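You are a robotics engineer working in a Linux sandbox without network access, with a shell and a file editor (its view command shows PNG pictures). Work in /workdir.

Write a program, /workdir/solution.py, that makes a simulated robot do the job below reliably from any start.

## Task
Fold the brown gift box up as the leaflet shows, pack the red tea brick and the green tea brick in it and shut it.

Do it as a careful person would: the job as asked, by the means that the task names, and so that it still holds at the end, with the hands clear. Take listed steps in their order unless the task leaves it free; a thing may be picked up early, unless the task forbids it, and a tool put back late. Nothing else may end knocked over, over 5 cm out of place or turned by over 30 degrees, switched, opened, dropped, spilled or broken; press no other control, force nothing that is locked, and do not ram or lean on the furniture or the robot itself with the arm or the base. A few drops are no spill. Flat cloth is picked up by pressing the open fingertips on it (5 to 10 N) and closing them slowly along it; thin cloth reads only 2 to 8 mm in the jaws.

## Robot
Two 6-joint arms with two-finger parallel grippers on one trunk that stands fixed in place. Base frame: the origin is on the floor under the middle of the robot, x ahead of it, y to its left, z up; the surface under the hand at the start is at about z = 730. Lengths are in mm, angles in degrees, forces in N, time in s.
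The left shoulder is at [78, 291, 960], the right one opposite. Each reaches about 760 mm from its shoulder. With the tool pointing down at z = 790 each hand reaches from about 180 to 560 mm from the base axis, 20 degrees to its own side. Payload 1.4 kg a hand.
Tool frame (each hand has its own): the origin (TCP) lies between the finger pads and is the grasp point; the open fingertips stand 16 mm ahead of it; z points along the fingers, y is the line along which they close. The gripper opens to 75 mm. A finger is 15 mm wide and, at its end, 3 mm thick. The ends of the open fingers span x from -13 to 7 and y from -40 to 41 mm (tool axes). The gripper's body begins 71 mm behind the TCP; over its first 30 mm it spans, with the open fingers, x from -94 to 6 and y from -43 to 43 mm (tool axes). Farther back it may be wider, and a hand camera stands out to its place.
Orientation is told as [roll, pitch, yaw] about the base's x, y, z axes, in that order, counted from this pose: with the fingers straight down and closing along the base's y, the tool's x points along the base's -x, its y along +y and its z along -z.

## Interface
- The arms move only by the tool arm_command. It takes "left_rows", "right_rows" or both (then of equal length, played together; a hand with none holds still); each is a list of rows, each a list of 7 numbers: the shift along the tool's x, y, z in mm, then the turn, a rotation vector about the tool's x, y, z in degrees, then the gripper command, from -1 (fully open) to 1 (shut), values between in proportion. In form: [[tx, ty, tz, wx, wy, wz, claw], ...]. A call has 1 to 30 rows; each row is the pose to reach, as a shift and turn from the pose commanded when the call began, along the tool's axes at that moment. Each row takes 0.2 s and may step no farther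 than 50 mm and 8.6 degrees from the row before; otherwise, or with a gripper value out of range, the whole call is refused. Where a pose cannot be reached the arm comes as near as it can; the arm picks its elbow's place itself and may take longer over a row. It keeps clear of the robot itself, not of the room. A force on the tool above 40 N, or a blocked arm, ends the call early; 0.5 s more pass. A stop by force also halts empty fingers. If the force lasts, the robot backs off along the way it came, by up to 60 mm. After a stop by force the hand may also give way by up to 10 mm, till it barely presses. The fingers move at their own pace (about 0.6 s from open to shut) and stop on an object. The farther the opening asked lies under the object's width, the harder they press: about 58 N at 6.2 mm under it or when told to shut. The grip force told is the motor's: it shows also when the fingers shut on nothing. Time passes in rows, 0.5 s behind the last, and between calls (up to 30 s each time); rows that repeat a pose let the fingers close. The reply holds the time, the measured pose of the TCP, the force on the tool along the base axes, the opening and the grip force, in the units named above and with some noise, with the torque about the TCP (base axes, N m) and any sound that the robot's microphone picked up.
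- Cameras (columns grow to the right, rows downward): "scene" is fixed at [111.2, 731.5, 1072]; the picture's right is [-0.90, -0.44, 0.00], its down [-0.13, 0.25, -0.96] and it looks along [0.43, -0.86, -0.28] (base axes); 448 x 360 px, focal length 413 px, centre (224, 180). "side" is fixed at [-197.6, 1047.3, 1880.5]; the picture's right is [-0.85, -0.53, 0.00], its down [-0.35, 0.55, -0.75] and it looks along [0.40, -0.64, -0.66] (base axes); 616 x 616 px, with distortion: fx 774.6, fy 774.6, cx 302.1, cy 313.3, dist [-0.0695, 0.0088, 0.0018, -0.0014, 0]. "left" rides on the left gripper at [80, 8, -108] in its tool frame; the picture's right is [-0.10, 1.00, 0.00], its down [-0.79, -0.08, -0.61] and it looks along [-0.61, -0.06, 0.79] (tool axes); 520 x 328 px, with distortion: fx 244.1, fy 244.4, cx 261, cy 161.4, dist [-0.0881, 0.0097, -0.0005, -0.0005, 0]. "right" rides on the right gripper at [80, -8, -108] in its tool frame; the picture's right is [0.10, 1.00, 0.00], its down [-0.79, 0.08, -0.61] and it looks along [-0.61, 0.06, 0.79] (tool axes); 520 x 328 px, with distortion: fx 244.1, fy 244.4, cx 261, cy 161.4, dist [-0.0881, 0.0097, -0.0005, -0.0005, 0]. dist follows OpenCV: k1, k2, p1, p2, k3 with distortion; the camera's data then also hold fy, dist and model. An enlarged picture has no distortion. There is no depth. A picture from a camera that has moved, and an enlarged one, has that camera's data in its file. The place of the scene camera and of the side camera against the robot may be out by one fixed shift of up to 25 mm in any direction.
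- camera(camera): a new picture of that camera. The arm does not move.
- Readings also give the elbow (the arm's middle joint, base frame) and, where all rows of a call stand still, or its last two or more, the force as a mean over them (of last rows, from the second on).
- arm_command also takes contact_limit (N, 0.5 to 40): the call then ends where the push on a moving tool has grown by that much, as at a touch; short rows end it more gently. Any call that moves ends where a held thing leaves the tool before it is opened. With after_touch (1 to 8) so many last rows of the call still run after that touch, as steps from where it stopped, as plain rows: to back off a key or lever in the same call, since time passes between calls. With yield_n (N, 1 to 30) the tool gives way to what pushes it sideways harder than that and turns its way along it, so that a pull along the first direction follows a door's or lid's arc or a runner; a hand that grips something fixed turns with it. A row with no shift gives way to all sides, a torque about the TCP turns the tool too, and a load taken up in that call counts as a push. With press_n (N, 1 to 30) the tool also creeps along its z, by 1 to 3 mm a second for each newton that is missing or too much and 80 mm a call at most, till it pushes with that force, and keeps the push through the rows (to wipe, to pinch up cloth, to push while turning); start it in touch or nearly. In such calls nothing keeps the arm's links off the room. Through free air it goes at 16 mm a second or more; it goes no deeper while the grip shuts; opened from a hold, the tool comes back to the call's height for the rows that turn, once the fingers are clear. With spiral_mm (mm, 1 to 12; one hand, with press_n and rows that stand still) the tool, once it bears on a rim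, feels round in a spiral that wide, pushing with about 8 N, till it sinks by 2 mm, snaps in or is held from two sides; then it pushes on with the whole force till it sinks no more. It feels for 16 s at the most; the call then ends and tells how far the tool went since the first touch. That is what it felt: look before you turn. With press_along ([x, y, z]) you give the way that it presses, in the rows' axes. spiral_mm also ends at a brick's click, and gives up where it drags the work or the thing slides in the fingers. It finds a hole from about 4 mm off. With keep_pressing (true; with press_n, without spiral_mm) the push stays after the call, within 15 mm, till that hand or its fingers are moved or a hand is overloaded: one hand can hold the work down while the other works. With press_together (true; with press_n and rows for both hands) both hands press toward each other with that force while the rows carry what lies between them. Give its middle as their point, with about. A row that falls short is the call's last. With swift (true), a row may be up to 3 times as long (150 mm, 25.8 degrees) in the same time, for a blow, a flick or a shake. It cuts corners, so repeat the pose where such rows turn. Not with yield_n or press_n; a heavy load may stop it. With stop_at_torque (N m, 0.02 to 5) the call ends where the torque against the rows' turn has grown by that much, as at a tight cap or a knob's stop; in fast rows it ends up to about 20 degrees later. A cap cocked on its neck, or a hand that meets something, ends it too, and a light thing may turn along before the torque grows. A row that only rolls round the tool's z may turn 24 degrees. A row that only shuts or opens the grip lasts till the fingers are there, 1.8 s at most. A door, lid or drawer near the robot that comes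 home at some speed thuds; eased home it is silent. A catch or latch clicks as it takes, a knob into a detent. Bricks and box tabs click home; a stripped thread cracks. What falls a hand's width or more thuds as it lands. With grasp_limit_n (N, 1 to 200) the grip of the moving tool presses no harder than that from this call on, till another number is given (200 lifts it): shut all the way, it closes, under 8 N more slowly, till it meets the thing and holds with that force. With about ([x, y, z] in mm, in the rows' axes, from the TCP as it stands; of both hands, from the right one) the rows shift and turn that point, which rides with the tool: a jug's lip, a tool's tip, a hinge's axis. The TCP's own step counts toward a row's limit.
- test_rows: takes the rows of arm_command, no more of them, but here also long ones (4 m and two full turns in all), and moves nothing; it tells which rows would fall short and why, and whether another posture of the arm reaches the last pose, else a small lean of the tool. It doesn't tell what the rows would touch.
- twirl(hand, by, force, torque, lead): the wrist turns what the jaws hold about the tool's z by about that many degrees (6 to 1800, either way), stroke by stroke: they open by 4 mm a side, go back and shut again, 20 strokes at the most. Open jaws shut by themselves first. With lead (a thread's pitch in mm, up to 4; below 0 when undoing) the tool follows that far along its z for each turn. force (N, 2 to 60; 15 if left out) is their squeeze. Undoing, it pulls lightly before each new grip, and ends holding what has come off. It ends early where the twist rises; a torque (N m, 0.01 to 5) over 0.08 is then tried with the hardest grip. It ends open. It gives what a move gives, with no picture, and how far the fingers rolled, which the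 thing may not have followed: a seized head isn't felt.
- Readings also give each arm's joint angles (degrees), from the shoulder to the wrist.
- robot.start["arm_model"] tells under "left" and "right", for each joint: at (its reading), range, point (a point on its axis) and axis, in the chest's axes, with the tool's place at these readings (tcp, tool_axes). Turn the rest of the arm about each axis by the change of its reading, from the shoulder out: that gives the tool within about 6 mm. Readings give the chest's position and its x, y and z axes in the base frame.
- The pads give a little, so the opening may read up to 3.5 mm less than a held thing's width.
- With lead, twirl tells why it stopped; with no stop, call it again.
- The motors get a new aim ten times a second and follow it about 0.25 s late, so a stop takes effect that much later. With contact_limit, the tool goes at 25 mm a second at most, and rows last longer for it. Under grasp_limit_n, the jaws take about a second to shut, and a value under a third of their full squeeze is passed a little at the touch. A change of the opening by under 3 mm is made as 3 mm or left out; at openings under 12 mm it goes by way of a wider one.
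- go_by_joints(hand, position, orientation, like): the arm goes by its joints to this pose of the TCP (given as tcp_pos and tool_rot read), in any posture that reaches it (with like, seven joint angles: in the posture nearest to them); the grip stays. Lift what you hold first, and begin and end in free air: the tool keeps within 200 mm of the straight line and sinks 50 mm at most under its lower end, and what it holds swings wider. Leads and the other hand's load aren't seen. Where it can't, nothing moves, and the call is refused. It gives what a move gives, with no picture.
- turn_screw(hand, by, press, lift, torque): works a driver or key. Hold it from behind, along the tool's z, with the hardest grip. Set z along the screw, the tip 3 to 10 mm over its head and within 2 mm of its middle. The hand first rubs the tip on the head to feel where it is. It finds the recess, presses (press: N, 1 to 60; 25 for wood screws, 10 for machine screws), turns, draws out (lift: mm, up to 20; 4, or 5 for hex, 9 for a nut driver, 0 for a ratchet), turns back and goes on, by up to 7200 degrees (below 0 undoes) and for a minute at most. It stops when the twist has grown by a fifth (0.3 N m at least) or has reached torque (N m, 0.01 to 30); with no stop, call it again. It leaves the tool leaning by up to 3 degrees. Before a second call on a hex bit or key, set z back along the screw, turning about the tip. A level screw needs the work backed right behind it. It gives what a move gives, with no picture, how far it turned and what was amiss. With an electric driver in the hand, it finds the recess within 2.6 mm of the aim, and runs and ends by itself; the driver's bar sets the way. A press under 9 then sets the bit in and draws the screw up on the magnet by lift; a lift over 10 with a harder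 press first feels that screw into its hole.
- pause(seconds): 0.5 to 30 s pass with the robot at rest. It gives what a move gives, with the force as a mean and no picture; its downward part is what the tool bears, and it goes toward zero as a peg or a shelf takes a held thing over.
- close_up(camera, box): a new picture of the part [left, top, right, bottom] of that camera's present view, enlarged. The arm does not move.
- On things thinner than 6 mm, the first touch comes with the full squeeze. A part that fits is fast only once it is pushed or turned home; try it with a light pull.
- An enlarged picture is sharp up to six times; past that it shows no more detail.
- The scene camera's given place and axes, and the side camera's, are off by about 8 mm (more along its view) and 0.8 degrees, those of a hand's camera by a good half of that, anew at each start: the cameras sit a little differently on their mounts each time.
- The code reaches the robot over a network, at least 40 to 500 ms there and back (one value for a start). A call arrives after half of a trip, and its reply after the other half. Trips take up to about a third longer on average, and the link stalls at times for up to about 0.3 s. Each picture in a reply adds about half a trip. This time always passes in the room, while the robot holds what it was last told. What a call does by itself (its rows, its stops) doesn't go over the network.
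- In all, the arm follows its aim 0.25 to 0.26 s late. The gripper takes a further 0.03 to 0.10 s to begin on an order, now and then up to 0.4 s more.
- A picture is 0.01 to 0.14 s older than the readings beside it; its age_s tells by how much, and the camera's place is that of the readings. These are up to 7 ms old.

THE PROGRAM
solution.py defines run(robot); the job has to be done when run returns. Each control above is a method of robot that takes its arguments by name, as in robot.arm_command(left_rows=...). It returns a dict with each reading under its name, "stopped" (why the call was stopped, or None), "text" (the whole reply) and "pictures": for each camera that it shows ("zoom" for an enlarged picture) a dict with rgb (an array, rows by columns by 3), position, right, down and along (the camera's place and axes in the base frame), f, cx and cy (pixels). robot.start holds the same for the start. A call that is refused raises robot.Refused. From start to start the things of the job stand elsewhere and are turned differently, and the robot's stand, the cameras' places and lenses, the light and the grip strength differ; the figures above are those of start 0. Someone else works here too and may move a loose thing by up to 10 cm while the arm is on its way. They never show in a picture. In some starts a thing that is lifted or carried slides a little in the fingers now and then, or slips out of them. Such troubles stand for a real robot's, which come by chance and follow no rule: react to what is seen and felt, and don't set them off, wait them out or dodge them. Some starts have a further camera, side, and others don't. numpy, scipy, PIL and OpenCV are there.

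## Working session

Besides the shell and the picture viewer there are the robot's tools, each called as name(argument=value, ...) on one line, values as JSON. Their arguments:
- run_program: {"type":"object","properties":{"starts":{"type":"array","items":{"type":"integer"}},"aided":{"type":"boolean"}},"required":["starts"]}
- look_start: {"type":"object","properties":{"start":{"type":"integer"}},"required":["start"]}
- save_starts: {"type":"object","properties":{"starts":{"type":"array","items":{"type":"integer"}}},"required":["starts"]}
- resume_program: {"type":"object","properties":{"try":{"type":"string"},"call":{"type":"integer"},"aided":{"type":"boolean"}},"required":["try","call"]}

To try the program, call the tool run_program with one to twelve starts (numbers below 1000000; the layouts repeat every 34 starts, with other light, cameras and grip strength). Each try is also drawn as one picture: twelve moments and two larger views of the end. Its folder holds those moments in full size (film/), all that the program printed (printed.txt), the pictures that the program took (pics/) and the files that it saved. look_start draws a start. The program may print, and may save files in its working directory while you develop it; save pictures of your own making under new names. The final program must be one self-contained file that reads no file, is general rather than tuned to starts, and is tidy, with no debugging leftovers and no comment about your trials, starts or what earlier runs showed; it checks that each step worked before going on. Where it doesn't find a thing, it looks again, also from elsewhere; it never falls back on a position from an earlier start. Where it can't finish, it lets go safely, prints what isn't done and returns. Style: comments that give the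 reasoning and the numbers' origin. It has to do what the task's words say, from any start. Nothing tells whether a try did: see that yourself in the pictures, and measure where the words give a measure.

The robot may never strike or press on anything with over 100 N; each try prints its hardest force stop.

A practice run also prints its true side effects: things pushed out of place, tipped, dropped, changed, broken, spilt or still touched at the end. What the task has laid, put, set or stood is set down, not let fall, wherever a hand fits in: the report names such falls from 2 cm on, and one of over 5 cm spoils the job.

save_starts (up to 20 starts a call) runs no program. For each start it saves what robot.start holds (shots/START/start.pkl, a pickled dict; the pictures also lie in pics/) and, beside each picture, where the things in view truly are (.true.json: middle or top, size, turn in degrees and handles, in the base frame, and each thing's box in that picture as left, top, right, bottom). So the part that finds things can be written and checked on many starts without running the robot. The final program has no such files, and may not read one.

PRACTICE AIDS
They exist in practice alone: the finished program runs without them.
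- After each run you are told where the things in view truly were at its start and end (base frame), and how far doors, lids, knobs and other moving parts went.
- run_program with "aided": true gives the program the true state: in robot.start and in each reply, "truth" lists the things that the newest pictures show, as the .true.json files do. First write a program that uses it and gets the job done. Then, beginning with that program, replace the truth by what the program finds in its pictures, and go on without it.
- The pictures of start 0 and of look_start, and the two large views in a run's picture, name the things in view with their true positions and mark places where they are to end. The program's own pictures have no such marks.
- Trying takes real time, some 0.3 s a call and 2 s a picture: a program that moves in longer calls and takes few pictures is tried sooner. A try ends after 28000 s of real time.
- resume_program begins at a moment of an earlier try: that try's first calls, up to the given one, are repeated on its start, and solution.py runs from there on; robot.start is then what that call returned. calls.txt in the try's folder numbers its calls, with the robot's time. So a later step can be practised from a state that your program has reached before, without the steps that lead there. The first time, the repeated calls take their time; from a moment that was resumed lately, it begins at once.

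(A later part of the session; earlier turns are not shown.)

```bash
cd /workdir && wc -l src/*.py && cat src/f_work.py
```

```text
   138 src/a_geom.py
   107 src/b_arm.py
   418 src/c_see.py
   232 src/d_rig.py
   108 src/e_plan.py
   759 src/f_work.py
   169 src/g_pack.py
   127 src/h_job.py
  2058 total


# ---------------------------------------------------------------- the pieces of work
class Crease:
    """Tool poses about a crease. Its frame has y inward and z up; a positive roll leans the hand inward."""

    def __init__(self, frame, flip, lean):
        self.frame, self.flip, self.lean = frame, flip, lean

    def tool(self, y, z, roll, inner=0.0):
        """The pose (box frame) with the point `inner` mm inward of the fingertips' middle at (y, z)."""
        axes = rot(X, -roll) @ rot(Y, self.lean) @ rot(Z, 90 - 90 * self.flip) @ DOWN
        return self.frame @ tool_at((0, y, z), axes, self.flip * inner)

    def where(self, tool, inner=0.0):
        """(y, z) of that point for a tool pose in the box frame."""
        return carry(inv(self.frame) @ tool, (0, self.flip * inner, TIP))[1:]


def on_panel(angle, reach, off=0.0):
    """(y, z) of a point `reach` out from the crease and `off` to the inside of the panel's middle plane."""
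    return vec(-reach * cos(angle) + off * sin(angle), CARD / 2 + reach * sin(angle) + off * cos(angle))


def clear_of_walls(M, front):
    """Whether the shut fingers at M (box frame) keep off the sides, and off the front wall if that stands."""
    P = carry(M, np.concatenate([np.linspace(tip, root, 30) for tip, root in (
        ((6.5, y, TIP), (6.5, 5 * y, -40)) for y in (3, -3))] + [np.linspace((-6, 0, TIP), (-80, 0, -60), 40)]))
    P = P[P[:, 2] < 50]
    return not ((abs(P[:, 1]) > 72) & (abs(P[:, 0]) < 125)).any() and not (front and (P[:, 0] < -50).any())


def holding_stances(point, away, front=False):
    """Ways to stand shut fingertips on the base at `point`, upright or leaning toward `away` (degrees)."""
    tilts = [(0, 0)] + [(lean, away + turn) for lean in (15, 28) for turn in (-50, 0, 50)]
    poses = [(lean, tool_at((*point, CARD), rot(rot(Z, way) @ Y, lean) @ rot(Z, yaw) @ DOWN))
             for lean, way in tilts for yaw in range(0, 360, 45)]
    return [Stance([M, shifted(M, 50 * Z)], 0, lean / 10) for lean, M in poses if clear_of_walls(M, front)]


class Work:
    """A piece of work for one hand. If it has `holds`, the other hand presses the base down meanwhile."""
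    hands, holds, hand, stance, hold = HANDS, (), HANDS[0], None, None
    least = ENOUGH  # with a smaller margin, the box is moved first
    shapes = ()  # the crease angles that it may leave, done or not
    needs_table = np.zeros((1, 3))  # box points that must lie over the table

    @staticmethod
    def gap(balls, hold_balls):
        return gap_between(balls, hold_balls).min()

    def suits(self, boxes, rig):
        """Whether the box may lie so, the arms' reach apart."""
        return (self.needs_table @ np.swapaxes(boxes[..., :3, :3], -1, -2))[..., 0].min(-1) + boxes[..., 0, 3] > rig.near - 18

    def start(self, rig, hand, stance, hold):
        self.rig, self.world, self.hand, self.stance, self.hold = rig, rig.world, hand, stance, hold

    def placed(self, M, push=(0, 0, 0)):
        """A box-frame pose in the base frame, commanded past it so far that the tips push so (box frame, N)."""
        box = self.world.box()
        return loaded(self.hand, box @ M, box[:3, :3] @ push)

    def tool(self):
        return inv(self.world.box()) @ self.rig.true(self.hand)

    def go(self, *way, **options):
        return self.rig.go(self.hand, *way, **options)

    def touch(self, tool):
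        """Lowers the hand in steps to where the box-frame pose `tool` should touch. Returns how much higher it does."""
        self.go(self.placed(shifted(tool, 8 * Z)), step=10)
        offset, free = self.rig.settle(self.hand, self.placed(shifted(tool, 8 * Z))) * (1, 1, 0), self.rig.force(self.hand)[2]
        for height in (4, 1.5, -1, -4, -7):
            self.go(shifted(self.placed(tool), offset + height * Z), step=3)
            if self.rig.force(self.hand)[2] > max(free, 0) + 3:
                break
        log('touch', height, f1(offset), f1(self.tool()[:3, 3] - tool[:3, 3]), f0(self.rig.force(self.hand)))
        return self.tool()[2, 3] - tool[2, 3]

    def hold_down(self, press):
        rig, hand = self.rig, OTHER[self.hand]
        down, above = self.hold.poses[:2]
        rig.travel(hand, self.world.box() @ above, 0)
        rig.look(hand)
        down = self.world.box() @ down
        rig.go(hand, shifted(down, 8 * Z), step=12, hold=0)
        rig.go(hand, loaded(hand, down, -0.7 * press * Z), step=3, hold=2)
        for _ in range(3):
            missing = press - rig.force(hand)[2]
            if missing < 4:
                break
            rig.go(hand, shifted(rig.aim(hand), -min(missing / 2.5, 5) * Z), step=3, hold=2)
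        st('hold')

    def grip_card(self, force):
        self.rig.grip(self.hand, 0, force)
        st('gripped')
        if not self.rig.has_card(self.hand):
            raise Again('the jaws have missed the card')

    def let_up(self):
        hand = OTHER[self.hand]
        self.rig.go(hand, self.world.box() @ self.hold.poses[1], step=12)


class Panel(Work):
    """Stands up a panel that lies flat on the table, with one hand: pinch, bite, and squeeze past upright."""
    BITE, BITE_WIDTH = 55, 22
    inside, roll = 6, 37  # of the pinch

    def __init__(self, name, frames, length, overfold=0, enough=0, swing=124):
        self.name, self.length, self.overfold, self.enough, self.swing = name, length, overfold, enough, swing
        self.shapes = [{name: angle} for angle in range(0, 105, 6)]
        self.needs_table = np.array([carry(frame, (0, -length - 15, 0)) for frame in frames])
        creases = [Crease(frame, flip, lean) for frame in frames for flip in (1, -1) for lean in (0, -8, 8, -15, 15)]
        self.stances = [Stance(self.passes(c), 45, abs(c.lean) / 3, crease=c) for c in creases]

    def passes(self, crease):
        return [crease.tool(5, 0, self.roll, 22), crease.tool(-self.length, 5, self.BITE - 90),
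                crease.tool(-self.length - 10, 45, self.BITE - 90), crease.tool(14, 22, 34), crease.tool(0, 70, 0)]

    def approach(self, step):
        """Goes to where the step begins, and looks."""
        rig, crease, length = self.rig, self.stance.crease, self.length
        if step == self.pinch:
            width = self.inside + length + 6
            rig.travel(self.hand, self.placed(crease.tool(self.inside, 45, -2, width / 2)), width, clear=40)
        elif step == self.bite:
            rig.travel(self.hand, self.lower_pad((-length - 12, 30), self.BITE_WIDTH), self.BITE_WIDTH, clear=25)
        else:
            rig.travel(self.hand, self.placed(crease.tool(length + 10, length + 14, 3, OPEN / 2)), OPEN, clear=45)
        rig.look(self.hand, self.shapes)

    def land(self, inside, roll, width):
        """Sets the inner fingertip down `inside` the crease. Returns the height that it reads there."""
        return CARD + self.touch(self.stance.crease.tool(inside, CARD, roll, width / 2)) - 0.5

    def pinch(self):
        """Clamps the panel between its crease and its cut edge and rolls the hand about the crease.

        Both fingertips must bear at first: the inner on the card, the outer on the table, 2.8 mm lower.
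        Returns whether the panel stayed between them.
        """
        rig, crease, length, inside, press, level = self.rig, self.stance.crease, self.length, self.inside, 27, -2
        span = inside + length

        def at(roll, width, force, above=0, y=inside):
            return self.placed(crease.tool(y, floor + above, roll, width / 2), -force * Z)

        floor = self.land(inside + 2, level, span + 6)
        self.go(at(level, span + 6, 0.6 * press, y=inside + 2), (at(level, span, press), span), step=2.5)
        # As the panel rises, the inner fingertip slides up to the crease and the jaws follow.
        rolls = np.linspace(self.roll / 8, self.roll, 8)
        rolled = [at(roll, np.interp(roll, (10, 25), (span - 2, min(span - 2, length - 4.7 * (inside > 4)))), press) for roll in rolls]
        clamped = at(level, span, press)
        held = False
        with suppress(Again):  # a panel that pops out of the jaws ends the call
            self.go((clamped, 0), clamped, clamped, *rolled[:5], turn=2.4, hold=0, grasp_limit_n=12.5)
            st('rolled', f1(crease.where(self.tool(), rig.width(self.hand) / 2)))
            if rig.width(self.hand) > length - 9:
                self.go(*rolled[5:], turn=1.6, hold=8)
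                held = rig.width(self.hand) > length - 9
                st('pinch top', f1(crease.where(self.tool(), rig.width(self.hand) / 2)))
        if held:
            self.go((at(self.roll, span + 6, press / 2), span + 6), hold=2, loose=True, grasp_limit_n=200)
        else:
            self.go(shifted(rig.true(self.hand), 14 * Z), loose=True)
        self.go((at(10, span + 12, 0, 6 if held else 20), span + 12), at(0, span + 12, 0, 35), loose=True, grasp_limit_n=200)
        self.world.expect(self.name, 17 if held else 4, 4)
        self.world.loosen(Tracker.BOX, 2, 0.5)
        st('pinched', held)
        return held

    def lower_pad(self, point, width, roll=BITE - 90):
        return self.placed(self.stance.crease.tool(*point, roll, -width / 2))

    def feel_table(self, width):
        """Touches the table outside the raised edge with the lower finger. Returns the height that it reads."""
        # The finger's back touches 1.5 mm under its pad's end.
        return vec(0, self.touch(self.stance.crease.tool(-self.length - 12, 1.5, self.BITE - 90, -width / 2)))

    def bite(self):
        """Slips the lower pad under the raised edge, shuts, and swings the panel up about its crease."""
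        rig, crease, length, width, to = self.rig, self.stance.crease, self.length, self.BITE_WIDTH, self.swing
        along, across = on_panel(self.BITE, 1) - on_panel(self.BITE, 0), on_panel(self.BITE, 0, 1) - on_panel(0, 0)
        edge, lift = on_panel(self.world.angle(self.name), length), self.feel_table(width)
        depth = min(16, (edge[1] - 4.4) / along[1])
        before, under = edge + 5 * along - width / 2 * across + lift, edge - 1.2 * across - depth * along + lift
        before[1] = max(before[1], under[1] + 1)
        self.go(self.lower_pad(before + (-2, 5), width), self.lower_pad(before, width), step=5)
        offset = rig.settle(self.hand, self.lower_pad(before, width))
        self.go(shifted(self.lower_pad(under + (1.5, 0), width), offset), step=3, hold=2)
        st('under', f1(under), f1(crease.where(self.tool(), -width / 2)), f1(offset))
        rig.grip(self.hand, 0, 45, rows=3)
        st('bit')

        def swung(angle):
            return self.placed(crease.tool(*(on_panel(angle, length - depth) + lift), angle - 90))

        if rig.width(self.hand) < 1:
            self.go((self.lower_pad(before + (-2, 5), width), width), step=5, grasp_limit_n=200)
            self.world.expect(self.name, self.world.angle(self.name) - 6, 5)
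            return
        self.world.loosen(Tracker.BOX, 5, 2)
        self.go(swung(self.BITE), *map(swung, np.linspace(self.BITE, to, 10)), step=4, turn=4, hold=12)
        st('swung')
        flat = 1.2 < rig.width(self.hand) < 2.4  # wider, the pads had only the edge between them, at a slant
        self.world.expect(self.name, (0.54 if flat else 0.42) * to, 8)
        self.go(*map(swung, np.linspace(to, 75, 5)), (swung(75), 30), swung(75), swung(75),
                self.placed(crease.tool(*on_panel(75, length + 25), -15)), loose=True, grasp_limit_n=200)
        st('bitten')

    def squeeze(self):
        """With the inner fingertip standing on the card, the outer one folds the panel far past upright."""
        rig, crease, length, overfold, press = self.rig, self.stance.crease, self.length, self.overfold, 27
        first = self.world.angle(self.name)
        inside = min(OPEN - 10 - length * cos(min(first, 90)), length + 20)  # the outer finger clears the edge by 10
        self.go(self.placed(crease.tool(inside, length + 8, 3, OPEN / 2)), hold=0)
        floor = self.land(inside, 3, OPEN)

        def at(angle, force=press):
            y, z = on_panel(angle, length - 9, -2) - (inside, 4)  # a leaning finger stands on its back corner
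            roll = min(np.degrees(np.arctan2(z, -y)), np.interp(angle, (75, 120), (3, 28)))
            width = (inside * sin(angle) + 2.6 * cos(angle) + 2) / sin(angle - roll)
            push = crease.frame[:3, :3] @ vec(0, force / 9, -force)  # the inward part spares the inner tip's friction
            return self.placed(crease.tool(inside, floor, roll, width / 2), push), width

        self.go(self.placed(crease.tool(inside, floor, 3, OPEN / 2), -0.85 * press * Z), step=3)
        self.go(*map(at, np.linspace(70, overfold, 16)), step=3, turn=2.5, hold=2)
        st('over', f'in{inside:.0f} w{at(overfold)[1]:.0f}', f1(crease.where(self.tool(), rig.width(self.hand) / 2) - (0, floor)))
        rig.wait(10)
        st('held')
        self.world.expect(self.name, 0.57 * overfold, 6)
        for ear in (name for name in HINGES if PANELS[name][0] == self.name):
            self.world.expect(ear, -11, 3)  # a side folded so far wedges its ears backward
        self.go(*[at(angle, 12) for angle in (130, 115, 100, 85)], (at(70, 3)[0], OPEN), step=5, turn=5, hold=0, loose=True)
        self.go(self.placed(crease.tool(inside, length + 20, 3, OPEN / 2)), step=15, hold=0, loose=True)
        self.world.loosen(Tracker.BOX, 3, 1)
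        st('squeezed')

    def next_step(self, enough, doubt=0):
        angle = self.world.angle(self.name)
        if angle > enough:
            return None
        return self.pinch if self.length * sin(min(angle, 90)) < 6 else self.bite if angle < 56 + doubt else self.squeeze

    def do(self):
        """The angle shows best from where the next step begins, so each step is chosen again from there."""
        enough = self.enough
        for _ in range(12):
            step = self.next_step(enough)
            self.approach(step)
            if step in (self.next_step(enough, doubt) for doubt in (-4, 4)):
                if step is None:
                    return
                step()
                enough -= 2 * (step == self.squeeze)  # each further squeeze gains less than a picture errs
        raise Again(f'the {self.name} does not stay up')


def side_work(side):
    s = SIGN[side]
    return Panel(side + ' side', [planar(x, 81.5 * s, 90 + 90 * s) for x in (0, -40, 40)], 39.4, 151, 84)


def wing_work(side):
    s = SIGN[side]
    return Panel(side + ' lid wing', [planar(178, 77 * s, 90 + 90 * s)], 31.3, 165, 88)


def flap_work():
    """The flap is folded no farther than it must be: its spring against the front wall holds the lid shut."""
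    return Panel('lid flap', [planar(228.3, 0, 90)], 30.7, enough=46, swing=104)


class Ear(Work):
    """Grips an ear by its faces and twists it round its crease. A push would only bend the side inward."""
< truncated lines 289-472 >
...e('front wall')
        self.go(*[behind(angle, stop * angle / 90) for angle in np.linspace(first, 90, 9)], step=6, hold=4)
        st('stood', stop, f1(outer()), f1(felt))
        self.go(at(62), hold=2)
        st('ready', f1(crease.where(self.tool(), rig.width(self.hand) / 2)), f1(outer()))
        for first in (65, 105):
            self.go(*map(at, np.linspace(first, first + 30, 6)), step=4, turn=3, hold=0, loose=True)
            st(f'turn{first + 30}', f1(crease.where(self.tool(), rig.width(self.hand) / 2)), f1(outer()))

        def down(width, force):
            return self.placed(shifted(crease.tool(-1.4, CARD, 0, -width / 2), felt), (6, 0, -force))

        self.go((down(30, 8), 30), step=3, hold=2, loose=True)
        st('down', f1(crease.where(self.tool(), rig.width(self.hand) / 2)), f1(outer()))
        self.go(down(30, 3), (down(26, 3), 0), down(9, 3), step=2.5, hold=5, grasp_limit_n=50)
        st('squeezed', f1(outer()))
        self.go((self.placed(crease.tool(3, 10, 0)), 40), hold=2, loose=True, grasp_limit_n=200)
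        st('opened')
        self.go(self.placed(crease.tool(3, 60, 0)), step=15, loose=True)
        for name, angle in self.shapes[0].items():
            world.expect(name, angle, 3)
        rig.look(self.hand, self.shapes)
        for y in (4.5, 7, 2):  # the wall top lies between -1.4 and 8.1
            if rig.clicks >= clicks + 2 or world.angle('front wall') < 80:
                break
            top = crease.tool(y, 42, 0)
            self.go((self.placed(shifted(top, 12 * Z)), 0))
            top = shifted(top, self.touch(top) * Z)
            self.go(self.placed(top, -24 * Z), step=2.5, hold=3)
            st('pressed')
            self.go(self.placed(shifted(top, 20 * Z)), step=10)
        self.let_up()
        st('rolled')
        if world.angle('front wall') < 80:
            raise Again('the front wall does not lock')


BACK = planar(66.7, 0, 90)


class Lid(Work):
    """What raising the back wall and shutting the lid have in common: a push on the lid's outer face."""
    creases = [Crease(BACK, flip, lean) for flip in (1, -1) for lean in (0, -10, 10, -20, 20)]
    wall, turn = 0, 0  # the back wall's angle at rest, and the lid's against the table

    def point(self, turn, reach, off=0.0):
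        """(y, z) of a point `reach` along the lid, which has turned so far from lying flat.

        The back wall has the longer lever, so it stands upright when the lid is 20 degrees past that.
        """
        wall = np.interp(turn, (self.turn, max(110, self.turn + 50)), (self.wall, 90))
        return on_panel(wall, 39) + on_panel(turn, reach, off) - on_panel(0, 0)

    def behind(self, crease, turn, back=0.0):
        """The pose with the shut fingers behind the lid's end."""
        if turn < 65:  # the lid's end rides on the finger's back, which thickens by 0.17 mm for each mm
            end = self.point(turn, 122.6, -1.4)
            under = np.clip((end[1] - 7) / sin(55), 0, 30)
            tip = end + under * vec(cos(55), -sin(55)) - (2.5 + 0.17 * under) * vec(sin(55), cos(55))
        else:
            tip = self.point(turn, 92, -np.interp(turn, (65, 180), (4.5, 2.7)))
        return crease.tool(tip[0] - back, max(tip[1], 4), -35)

    def pushing(self, turn, force=2):
        """2 N near the lid's end make the crease's moment."""
        return self.placed(self.behind(self.stance.crease, turn), force * vec(-sin(turn), 0, cos(turn)))

    def note_angles(self):
        self.wall = self.world.angle('back wall')
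        self.turn = self.wall + self.world.angle('lid')

    def get_behind(self):
        self.note_angles()
        self.rig.travel(self.hand, self.placed(shifted(self.behind(self.stance.crease, self.turn, 45), 25 * Z)), 0, clear=25)
        self.rig.look(self.hand, self.shapes)
        self.note_angles()
        self.go(self.placed(self.behind(self.stance.crease, self.turn, 25)), step=12)


class BackUp(Lid):
    """Lifts the lid by its flap, gets a finger under it, and pushes till the back wall stands."""
    name = 'back wall'
    shapes = [{'back wall': wall, 'lid': lid} for wall in (0, 10, 20, 32, 43) for lid in (0, 8, 25, 45)]

    def __init__(self):
        self.stances = [Stance([self.on_flap(c, 0), self.on_flap(c, 42), self.behind(c, 12, 45), self.behind(c, 55),
                                self.behind(c, 112)], 20, abs(c.lean) / 4, crease=c) for c in self.creases]
        self.holds = holding_stances((-10, 25), 180, True) + holding_stances((-10, -25), 180, True)

    def on_flap(self, crease, turn, up=14):
        """The pose with the flap between the jaws; it stands about 65 degrees off the lid."""
        roll = -20 + 0.76 * turn
        return crease.tool(*(self.point(turn, 122.6) + up * vec(sin(roll), cos(roll))), roll)

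    def lift(self):
        rig, crease = self.rig, self.stance.crease
        self.wall = self.turn = 0
        rig.travel(self.hand, self.placed(self.on_flap(crease, 0, 55)), 34)
        rig.look(self.hand)
        self.go(self.placed(self.on_flap(crease, 0)), step=12)
        self.grip_card(45)
        self.go(*[self.placed(self.on_flap(crease, turn), 1.5 * Z) for turn in np.linspace(5, 42, 8)], step=12, hold=10)
        st('lifted')
        *lowering, low = (self.placed(self.on_flap(crease, turn)) for turn in (32, 22, 14))
        self.go(*lowering, low, (low, 34), low, low, self.placed(self.on_flap(crease, 14, 60)), loose=True, grasp_limit_n=200)
        self.world.expect('back wall', 10, 4)
        self.world.expect('lid', 4, 3)
        st('let go')

    def do(self):
        rig, world, crease = self.rig, self.world, self.stance.crease
        self.hold_down(15)
        self.note_angles()
        if self.turn < 9:
            self.lift()
        self.get_behind()
        if self.turn < 7:
            raise Again('the lid still lies flat')
        self.go(*map(self.pushing, np.linspace(self.turn, 114, 18)), step=14, hold=6)
        st('stands')
        self.go(*map(self.pushing, np.linspace(112, 55, 8)), self.placed(self.behind(crease, 55, 40)), hold=0)
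        world.expect('back wall', 43, 5)
        world.expect('lid', 8, 4)
        rig.look(self.hand, self.shapes)
        self.let_up()
        st('back up')
        if world.angle('back wall') < 30:  # an ear has stood in its way
            rig.done -= {side + ' back ear' for side in HANDS}
            raise Again('the back wall has not come upright')


class Shut(Lid):
    """One hand leans the lid over and pins the box; the other takes the lid's end in its open jaws and tucks it in.

    Its outer fingertip folds the flap and its inner one keeps the lid down. Only the flap's spring against
    the inner wall holds the lid shut, so the flap is folded no farther than it must be to go in.
    """
    name, least = 'lid', 11
    ROLL, DEPTH, WIDTH = -45, 19, 21  # the front hand's lean, how far from the flap's crease it bears, its opening
    shapes = [{'back wall': wall, 'lid': lid, 'lid flap': flap} for wall, lid, flap in (
        (87, 93, 85), (86, 89, 89), (86, 84, 94), (43, 8, 56), (48, 25, 58), (52, 44, 60), (52, 58, 62))]

    def __init__(self):
        self.stances = [Stance([self.behind(c, 55, 45), self.behind(c, 95), self.behind(c, 150), self.on_ridge(),
                                self.on_ridge()], 0, crease=c) for c in self.creases if not c.lean]
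        creases = [Crease(FRONT, flip, 0) for flip in (1, -1)]
        self.holds = [Stance([self.on_wall(c), shifted(self.on_wall(c), vec(-20, 0, 40)), self.thumb(c, 142, 55),
                              self.thumb(c, 156, 55), self.astride(c, 46, -30)], 0, crease=c) for c in creases]

    @staticmethod
    def gap(balls, hold_balls):
        """The two hands pass their poses in step."""
        return min(gap_between(a, b) for a, b in zip(balls, hold_balls))

    def on_wall(self, crease):
        return crease.tool(3, 41.8, self.ROLL, -2.5)

    @staticmethod
    def on_ridge(up=0, back=0):
        """The pose that rests the slanted edge of the fingers' fin on the ridge between back wall and lid."""
        axes = HALF_TURN[:3, :3] @ DOWN
        return pose(axes, vec(67.5 + back, 0, 41.3 + up) - axes @ vec(-24, 0, -3.5))

    def thumb(self, crease, turn, flap, back=0):
        """The pose with the outer fingertip on the flap, when the lid's root has given `back` mm."""
        slant = 270 - turn - flap
        y, z = (vec(133.3 + back, 40.4) + 122.6 * vec(cos(turn), sin(turn)) - self.DEPTH * vec(sin(slant), cos(slant))
                + (CARD / 2 + 1.3) * vec(-cos(slant), sin(slant)) - 1.3 * vec(sin(self.ROLL), cos(self.ROLL)))
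        return crease.tool(y, z, self.ROLL, -self.WIDTH / 2 - 1.3)

    def astride(self, crease, z, roll):
        """The pose with the outer fingertip over the wall top and the inner one over the lid."""
        return crease.tool(3, z, roll, -self.WIDTH / 2)

    def do(self):
        rig, world, front, crease, flap_side = self.rig, self.world, OTHER[self.hand], self.stance.crease, self.hold.crease
        rest = world.angle('lid flap')

        def thumb(turn, flap):
            """The pose that the readings should show, and the push that makes the crease's 0.095 N m."""
            folded = np.clip((flap - rest) / (100 - rest), 0, 1)
            M = world.box() @ self.thumb(flap_side, turn, flap, -2.3 + 5.3 * folded)
            push = world.box()[:3, :3] @ (vec(-cos(turn), 0, -sin(turn)) * 95 / self.DEPTH * folded)
            return shifted(M, 0.8 * (push - M[:3, 2] * (push @ M[:3, 2]))), push

        def pushing(turn, flap):
            return shifted(loaded(front, *thumb(turn, flap)), offset)

        def note(tag):
            st(tag, f1(crease.where(self.tool())), f1(flap_side.where(inv(world.box()) @ rig.true(front), -self.WIDTH / 2)))

        self.hold_down(18)
        self.get_behind()
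        self.go(*map(self.pushing, np.linspace(self.turn, 145, 16)), self.pushing(150, 0), step=14)
        note('leaning')
        world.expect('back wall', 90, 2)
        world.expect('lid', 60, 4)
        self.let_up()
        rig.go(front, (shifted(thumb(140, rest)[0], 10 * Z), self.WIDTH))
        rig.look(front)
        rig.go(front, thumb(144, rest)[0], step=8)
        offset = rig.settle(front, thumb(144, rest)[0])
        rig.go(front, *[pushing(turn, rest) for turn in (148, 152, 156)], step=5)
        note('taken')
        self.go(shifted(rig.aim(self.hand), 10 * Z), self.placed(self.behind(crease, 150, 80)), self.placed(self.on_ridge(60)))
        rig.look(self.hand)
        self.go(self.placed(self.on_ridge(10)), step=12)
        behind = rig.settle(self.hand, self.placed(self.on_ridge(10)))
        self.go(shifted(self.placed(self.on_ridge(), (-4, 0, -17)), behind), step=3, hold=2)
        note('ridge')
        for _ in range(3):
            missing = 21 - rig.force(self.hand)[2]
            if missing < 3:
                break
            self.go(shifted(rig.aim(self.hand), -min(missing / 2, 5) * Z), step=3, hold=2)
            note('ridge')
        world.loosen(Tracker.BOX, 4, 1.5)
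        world.expect('lid', 66, 3)
        rig.look(front)
        note('placed')
        behind = rig.aim(self.hand)[:3, 3] - self.placed(self.on_ridge(), (-4, 0, -20))[:3, 3]

        def pin(forward):
            return shifted(self.placed(self.on_ridge(), (-forward, 0, -20)), behind)

        for turn, flap, forward in ((156, 70, 6), (158, 85, 7), (159, 96, 8), (160, 106, 8), (165, 107, 8), (169.5, 105, 8)):
            rig.go(front, pushing(turn, flap), step=2, hold=2, beside=pin(forward))
            note(f'turn{turn}')
        over = world.box() @ self.astride(flap_side, 44, -30)
        rig.go(front, shifted(loaded(front, over, -2 * Z), offset), step=2, turn=2, hold=2, beside=pin(4))
        note('released')
        self.go(self.placed(self.on_ridge(10)), step=3, hold=0)
        self.go(self.placed(self.on_ridge(70, 110)))
        for name, angle in self.shapes[0].items():
            world.expect(name, angle, 2)
        for _ in range(3):
            down = world.box() @ self.astride(flap_side, 43, 3)
            rig.go(front, *[shifted(loaded(front, down, -force * Z), offset) for force in (3, 10)], step=3, turn=3, hold=10)
            note('pressed')
            rig.go(front, shifted(down, 15 * Z), step=4, hold=0)
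            rig.go(front, shifted(down, world.box()[:3, :3] @ (-70, 0, 80)), hold=10)
            world.loosen(Tracker.BOX, 5, 2)
            rig.look(front, self.shapes)
            self.note_angles()
            st('shut', self.turn)
            if self.turn > 176:
                return
            if self.turn < 160:  # the flap is not in
                break
            rig.go(front, world.box() @ self.astride(flap_side, 75, 3))
        raise Again('the lid does not stay shut')


class Handle(Work):
    """Slides the box over the table by one of its standing sides."""
    name = 'moving the box'

    def __init__(self, sides):
        self.stances = []
        for side, x, flip, lean in itertools.product(sides, (0, -20, 20), (1, -1), (0, -15, 15)):
            crease = Crease(planar(x, 81.5 * SIGN[side], 90 + 90 * SIGN[side]), flip, lean)
            grasp = crease.tool(-1, 18, -3)
            fin = carry(grasp, np.linspace((-6, 0, TIP), (-51.5, 0, -33), 20))
            if abs(fin[fin[:, 2] < 46, 0]).max() < 48:  # clear of the ears
                self.stances.append(Stance([grasp, crease.tool(-3, 70, -3)], 30, abs(lean) / 5))

    def legs(self, way, far):
        """Splits the way into parts (hand, stance, box poses), each as long as one grip can take the box."""
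        grips = list(itertools.product(HANDS, self.stances))
        margin, found, at = np.array([margins(*grip, way, far)[0] for grip in grips]), [], 0
        while at < len(way) - 1:
            least = np.minimum.accumulate(margin[:, at:], axis=1)
            counts = (least > ENOUGH).sum(1)
            best = max(range(len(grips)), key=lambda i: (counts[i], least[i, max(counts[i] - 1, 0)]))
            if counts[best] < 2:
                break
            found.append((*grips[best], way[at:at + counts[best]]))
            at += counts[best] - 1
        return len(way) - 1 - at, found

    def do(self, way):
        rig, world = self.rig, self.world
        grasp, above = self.stance.poses
        rig.travel(self.hand, self.placed(above), 36)
        rig.look(self.hand)
        self.go(self.placed(grasp), step=12)
        self.grip_card(45)
        held = inv(world.box()) @ rig.true(self.hand)
        try:
            self.go(*[box @ grasp for box in way], step=14, turn=4, hold=2)
        finally:
            box = rig.true(self.hand) @ inv(held)
            world.x[Tracker.BOX] = *box[:2, 3], heading(box)
            world.loosen(Tracker.BOX, 5, 2)
        here = rig.true(self.hand)
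        self.go((here, 30), here, here, self.placed(above), step=15, loose=True, grasp_limit_n=200)
        rig.look(self.hand)
        st('moved')
```

```bash
cd /workdir && cat src/d_rig.py && cat src/h_job.py
```

```text
# ---------------------------------------------------------------- moving and looking
PLATFORM = (vec(-200, -400, 865), vec(165, 400, 925))  # the slab that carries the arms
REST = {hand: tool_at((290, 430 * SIGN[hand], 880), rot(Z, 15 * SIGN[hand]) @ DOWN) for hand in HANDS}
OPEN = 75.0
PATIENCE = 3000  # s; about twice what the job takes


class Stuck(Exception):
    """The job cannot go on."""


    """A piece of work has gone wrong: the hands back off, look, and plan it anew."""


def rows_between(here, goal, step, turn):
    """Poses from here to goal, at most `step` mm and `turn` degrees apart."""
    count = max(np.linalg.norm(goal[:3, 3] - here[:3, 3]) / step,
                np.degrees(np.linalg.norm(rotvec(here[:3, :3].T @ goal[:3, :3]))) / turn, 1)
    return [between(here, goal, t) for t in np.linspace(0, 1, int(np.ceil(count)) + 1)[1:]]


def room_gap(balls, far):
    """Least gap of each posture to the robot's platform and to the leaflet, which leans back from x = far."""
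    platform = np.linalg.norm(np.maximum(np.maximum(PLATFORM[0] - balls, balls - PLATFORM[1]), 0), axis=-1)
    leaflet = (far - balls[..., 0]) * cos(20) + (balls[..., 2] - TABLE) * sin(20)
    return (np.minimum(platform, leaflet) - RADII).min(-1)


class Rig:
    """The robot, moved by true poses: the tracker's error estimates are taken out of each command."""

    def __init__(self, robot):
        self.robot, self.reply, self.world = robot, robot.start, Tracker()
        self.command = {hand: self.read(hand) for hand in HANDS}
        self.opening = {hand: self.width(hand) for hand in HANDS}
        self.wanted, self.looked_from = dict(self.command), dict(self.command)
        self.mount = dict.fromkeys(HANDS)
        self.lower = {hand: 2.5 for hand in HANDS}  # how much sooner the fingertips touch down than pictures tell
        self.tint, self.near, self.far, self.clicks, self.done = {}, 200.0, 620.0, 0, set()
        self.deadline = robot.start['time'] + PATIENCE

    def read(self, hand):
        turn = Rotation.from_euler('xyz', self.reply[hand + '_tool_rot'], degrees=True).as_matrix()
        return pose(turn @ DOWN, self.reply[hand + '_tcp_pos'])

    def true(self, hand, M=None):
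        M = self.read(hand) if M is None else M
        R, d = self.world.error(hand)
        return pose(R @ M[:3, :3], M[:3, 3] + d - self.lower[hand] * Z)

    def told(self, hand, M):
        R, d = self.world.error(hand)
        return pose(R.T @ M[:3, :3], M[:3, 3] - d + self.lower[hand] * Z)

    def aim(self, hand):
        return self.true(hand, self.command[hand])

    def width(self, hand):
        return self.reply[hand + '_gripper_width']

    def force(self, hand):
        return vec(*self.reply.get(hand + '_mean force', self.reply[hand + '_ft_force']))

    def balls(self, hand):
        return arm_balls(hand, self.true(hand), self.width(hand))[1]

    def play(self, hand, path, loose=False, beside=None, **options):
        """Plays a list of (pose to command, opening).

        With `loose` the hand holds nothing, so it goes on where the robot thinks that it has lost something.
        `beside` is a true pose to which the other hand moves meanwhile.
        """
        other, ramp, stops = OTHER[hand], 5, 0
        if beside is not None:
            self.wanted[other], ramp = self.told(other, beside), min(len(path), 30)
        while path:
            part = {hand: path[:30]}
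            if self.wanted[other] is not self.command[other]:  # also after a stop, which takes its press away
                part[other] = [(between(self.command[other], self.wanted[other], min(1, (i + 1) / ramp)),
                                self.opening[other]) for i in range(max(ramp, len(part[hand])))]
                part[hand] += part[hand][-1:] * (ramp - len(part[hand]))
            rows = {arm + '_rows': [self._row(arm, *step) for step in steps] for arm, steps in part.items()}
            try:
                self.note(self.robot.arm_command(**rows, **options))
            except self.robot.Refused as refusal:
                raise Again(str(refusal))
            why = re.search(r'(?:stopped in|as the arm can:) row (\d+).*', self.reply['text'])
            if not (why or self.reply['stopped']):
                self.command[hand], self.opening[hand] = part[hand][-1]
                self.command[other], self.wanted[hand] = self.wanted[other], self.command[hand]
                path = path[30:]
                continue
            done, stops = min(int(why[1]) if why else 1, len(path)), stops + 1
            why = why[0] if why else str(self.reply['stopped'])
            self.command = {arm: self.read(arm) for arm in HANDS}
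            self.wanted[hand], self.opening[hand] = self.command[hand], path[done - 1][1]
            short = re.search(r'short by ([\d.]+) mm and ([\d.]+) deg', why)
            if stops > 6 or not (short and max(map(float, short.groups())) < 6 or loose and 'left the tool' in why):
                self.wanted = dict(self.command)
                raise Again(why)
            if short and done == len(path):
                return
            goal, opening = path[min(done, len(path) - 1)]
            path = [(M, opening) for M in rows_between(self.command[hand], goal, 12, 6)] + path[done + 1:]

    def _row(self, hand, M, opening):
        M = inv(self.command[hand]) @ M
        claw = float(np.clip(1 - 2 * opening / OPEN, -1, 1))
        return [*M[:3, 3].tolist(), *np.degrees(rotvec(M[:3, :3])).tolist(), claw]

    def note(self, reply):
        self.reply = reply
        self.clicks += sum(line.count('click') for line in reply['text'].split('\n') if line.startswith('heard'))

    def wait(self, seconds):
        self.note(self.robot.pause(seconds=seconds))

    def go(self, hand, *way, step=25, turn=6, hold=1, **options):
        """Straight moves through true poses, each alone or paired with a jaw opening; step and turn per row."""
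        here, opening, path = self.command[hand], self.opening[hand], []
        for goal in way:
            goal, opening = goal if isinstance(goal, tuple) else (goal, opening)
            goal = self.told(hand, goal)
            path += [(M, opening) for M in rows_between(here, goal, step, turn)]
            here = goal
        self.play(hand, path + path[-1:] * hold, **options)

    def grip(self, hand, opening, limit=200, rows=4):
        self.go(hand, (self.aim(hand), opening), hold=rows, grasp_limit_n=limit)

    def has_card(self, hand):
        """The pads give, so one layer of card reads about 2 mm; more, and it lies at a slant."""
        return 1.0 < self.width(hand) < 4.5

    def settle(self, hand, M, offset=(0, 0, 0), push=(0, 0, 0)):
        """Friction leaves the arm short of its aim. Makes that up and returns the offset that it took."""
        offset = vec(*offset)
        for _ in range(2):
            short = M[:3, 3] - self.true(hand)[:3, 3]
            if np.linalg.norm(short) < 0.8:
                break
            offset = np.clip(offset + 0.8 * short, -12, 12)
            self.go(hand, shifted(loaded(hand, M, push), offset), step=4)
        return offset

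    def _route(self, hand, goal, clear):
        """A way by the joints, with the shoulder lifting the arm over what stands on the table."""
        start, end = solve_arm(hand, self.command[hand])[0], solve_arm(hand, goal)[0]
        t = np.linspace(0, 1, 61)
        onward, arch = np.clip((t - 0.1) / 0.8, 0, 1), np.clip(np.minimum(t, 1 - t) / 0.2, 0, 1)
        other, card, best = self.balls(OTHER[hand]), cKDTree(self.world.rim()[0]), None
        for lift in range(0, 36, 5):
            joints = start + np.outer(onward, end - start) - np.outer(arch, vec(0, lift, 0, 0, 0, 0))
            poses = np.array([forward(hand, q)[0] for q in joints])
            balls = arm_balls(hand, poses, OPEN)[1]
            height = (balls[..., 2] - RADII).min(-1) - TABLE
            floor = np.minimum(clear, np.interp(t, (0, 0.2, 0.8, 1), (height[0] - 2, clear, clear, height[-1] - 2)))
            gaps = np.min([room_gap(balls, self.far), gap_between(balls, other), (card.query(balls)[0] - RADII).min(-1)], 0)
            margin = min((height - floor).min(), (gaps - min(15, gaps[0] - 2, gaps[-1] - 2)).min())
            if best is None or margin > best[0]:
                best = margin, poses
            if margin >= 0:
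                break
        return best

    def travel(self, hand, M, opening=None, clear=60):
        """Takes the hand through free air to M, `clear` mm above the table on the way."""
        opening = self.opening[hand] if opening is None else opening
        goal = self.told(hand, M)
        margin, poses = self._route(hand, goal, clear)
        log('  route', hand, round(margin)) if margin < 0 else 0
        path, last = [], self.command[hand]
        for this, ahead in zip(poses, poses[1:]):
            turn = np.degrees(np.linalg.norm(rotvec(last[:3, :3].T @ ahead[:3, :3])))
            if turn > 8.3 or np.linalg.norm(ahead[:3, 3] - last[:3, 3]) > 40:
                path.append(this)
                last = this
        way = [(self.true(hand, this), opening) for this in path] + [(M, opening)]
        self.go(hand, *way, step=45, turn=8.4, hold=2)

    def rest(self, hand):
        if np.linalg.norm(self.command[hand][:3, 3] - REST[hand][:3, 3]) > 40:
            self.travel(hand, REST[hand], OPEN)

    def back_off(self, hand):
        """Lets go and draws the hand back along its fingers, where nothing can be in their way."""
        here = self.true(hand)
        if here[2, 3] < TABLE + 150:
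            opening = min(self.width(hand) + 14, OPEN) if self.width(hand) > 1 else 0
            with suppress(Again):
                self.go(hand, (here, opening), hold=3, loose=True, grasp_limit_n=200)
            with suppress(Again):
                self.go(hand, shifted(here, 10 * Z - 55 * here[:3, 2]), step=10, loose=True)

    def picture(self, viewer):
        picture = Picture(self.robot.camera(camera=viewer)['pictures'][viewer], viewer)
        if viewer in HANDS:
            tool, before = self.read(viewer), self.looked_from[viewer]
            picture.place, picture.pivot = picture.place @ self.mount[viewer], tool[:3, 3]
            picture.hide_fingers(tool, self.width(viewer))
            # The hand's error changes with its posture, by some mm and a degree or two at most.
            mm = np.linalg.norm(tool[:3, 3] - before[:3, 3])
            deg = np.degrees(np.linalg.norm(rotvec(before[:3, :3].T @ tool[:3, :3])))
            self.world.loosen(Tracker.VIEWER[viewer], min(0.5 + mm / 80 + deg / 25, 4), min(0.2 + deg / 60, 1.5))
            self.looked_from[viewer] = tool
        for hand in HANDS:
            if hand != viewer:
                picture.hide_balls(self.world.camera(picture), self.balls(hand))
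        if viewer not in self.tint:
            self.tint[viewer] = picture.table_tint()
        picture.sort_colours(self.tint[viewer])
        self.last_picture = picture
        return picture

    def calibrate(self, hand):
        """Finds how the hand's camera sits on its mount, from the fingertips that it sees. Returns a score."""
        picture = Picture(self.robot.close_up(camera=hand, box=[150, 70, 370, 209])['pictures']['zoom'], hand)
        tool, score = fit_fingertips(picture, self.read(hand), self.width(hand))
        return inv(picture.place) @ self.read(hand) @ inv(tool), score

    def look(self, viewer, shapes=()):
        """Brings the tracker up to date from one picture; `shapes` are other crease angles that the box may have."""
        picture, was = self.picture(viewer), self.world.box()
        met = self.world.follow(picture, shapes)
        moved = inv(was) @ self.world.box()
        if met <= Tracker.LOST or np.linalg.norm(moved[:2, 3]) > 25 or abs(heading(moved)) > 12:
            raise Again('the box is not where it was')
        self.world.check_ears(picture)
        return met


# ---------------------------------------------------------------- the job
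LOOKOUTS = (290, 190, 980), (290, 330, 960), (360, 140, 980)


def overlook(rig, headings, shapes=()):
    """Finds the box from high above, with all three cameras. Returns their pictures."""
    for x, y, z in LOOKOUTS:
        for hand in HANDS:
            rig.travel(hand, tool_at((x, y * SIGN[hand], z), rot(Z, -15 * SIGN[hand]) @ DOWN), OPEN)
        for hand in HANDS:
            if rig.mount[hand] is None:
                rig.mount[hand], score = rig.calibrate(hand)
                log('cal', hand, '%.2f' % score, f1(rig.mount[hand][:3, 3]))
        pictures = [rig.picture(viewer) for viewer in ('scene', *HANDS)]
        met = rig.world.find(pictures, headings)
        if shapes:
            met = np.mean([rig.world.follow(picture, shapes) for picture in pictures])
        st('overlook', f'{met:.2f}', f1(rig.world.x[:3]), *[f'{ab(n)}={a:.0f}' for n, a in rig.world.angles().items() if abs(a) > 2])
        if met > 0.5:
            for picture in pictures[1:]:
                rig.world.check_ears(picture)
            return pictures
    raise Stuck('the box is not in sight')


def survey(rig):
    """Finds the blank and the bricks. The blank lies on the table and clear of the leaflet, which tells the room."""
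    rig.world.x[:2] = 420, 0
    pictures = overlook(rig, range(0, 360, 8))
    corners = carry(rig.world.box(), box_corners({}))
    rig.near, rig.far = corners[:, 0].min(), corners[:, 0].max() + 10
    rig.bricks = {colour: see_brick(rig, pictures, colour) for colour in BRICK_HAND}
    st('found', round(rig.near), round(rig.far))


def move_box(rig, handle, goal):
    for _ in range(4):
        left, legs = min((handle.legs(way, rig.far) for way in ways_to(rig, goal)), key=lambda plan: (plan[0], len(plan[1])))
        if not legs:
            return
        hand, stance, way = legs[0]
        log('move', hand, len(way), f0(goal[:2, 3]), round(heading(goal)))
        rig.rest(OTHER[hand])
        handle.start(rig, hand, stance, None)
        handle.do(way)
        if len(legs) == 1:
            return


def still_to_do(rig, steps):
    """The steps with their unfinished works. An ear that has been knocked back is folded again."""
    for side, (end, wall) in itertools.product(HANDS, (('front', 'tabs'), ('back', 'back wall'))):
        if wall not in rig.done and rig.world.angle(f'{side} {end} ear') < Ear.IN:
            rig.done.discard(f'{side} {end} ear')
    return [left for left in ([work for work in step if work.name not in rig.done] for step in steps) if left]


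def work_through(rig, all_steps):
    """Does the steps in their order; within a step, whichever work the arms reach best comes first."""
    failures, failed, moves = Counter(), None, 0
    while rig.reply['time'] < rig.deadline:
        work = failed
        try:
            if failed:
                for hand in failed.hand, OTHER[failed.hand]:
                    rig.back_off(hand)
                overlook(rig, heading(rig.world.box()) + np.arange(-64, 65, 8), failed.shapes)
                failed = None
                mark('recovered')
            steps, box = still_to_do(rig, all_steps), rig.world.box()
            if not steps:
                return
            (margin, hand, stance, hold), work = max(
                ((choose(work, box, rig.far), work) for work in steps[0]),
                key=lambda found: found[0][0] - 99 * (not found[1].suits(box, rig)))
            sides = [side for side in HANDS if side + ' side' in rig.done]
            if sides and moves < 3 and (margin < work.least or not work.suits(box, rig)):
                work, moves = Handle(sides), moves + 1
                move_box(rig, work, best_station(rig, steps, work))
                mark('moved')
                continue
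            log('WORK', work.name, hand, round(margin))
            if margin < -5:
                raise Stuck(f'the {work.name} is out of reach')
            work.start(rig, hand, stance, hold)
            for arm in HANDS:
                rig.rest(arm)
            work.do()
            rig.done.add(work.name)
            moves = 0
            mark(work.name)
        except Again as trouble:
            st('AGAIN', work.name, str(trouble)[:90])
            failed, moves = work, 0
            failures[work.name] += 1
            if failures[work.name] > 4:
                raise Stuck(f'{work.name}: {trouble}')
            for stance in (work.stance, work.hold):  # another way to stand may do better
                if stance:
                    stance.cost += 1.5
    raise Stuck('the job has taken far too long')


def job():
    """The leaflet's steps, with the bricks set aside first and packed before the lid is shut."""
    return [[Park(colour) for colour in BRICK_HAND], [side_work(side) for side in HANDS],
            [Ear(side, 'front') for side in HANDS], [FrontEdge()], [FrontUp()], [FrontRoll()],
            [Ear(side, 'back') for side in HANDS], [wing_work(side) for side in HANDS] + [flap_work()],
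            [BackUp()], [Pack(colour) for colour in BRICK_HAND], [Shut()]]


def run(robot):
    rig, steps = Rig(robot), job()
    try:
        survey(rig)
        work_through(rig, steps)
    except (Stuck, Again) as trouble:
        log('STUCK', trouble)
        for hand in HANDS:
            rig.back_off(hand)
        print(f'Stopped: {trouble}. Not done:', ', '.join(work.name for step in still_to_do(rig, steps) for work in step))
    for hand in HANDS:
        with suppress(Again):
            rig.rest(hand)
    st('END')
```

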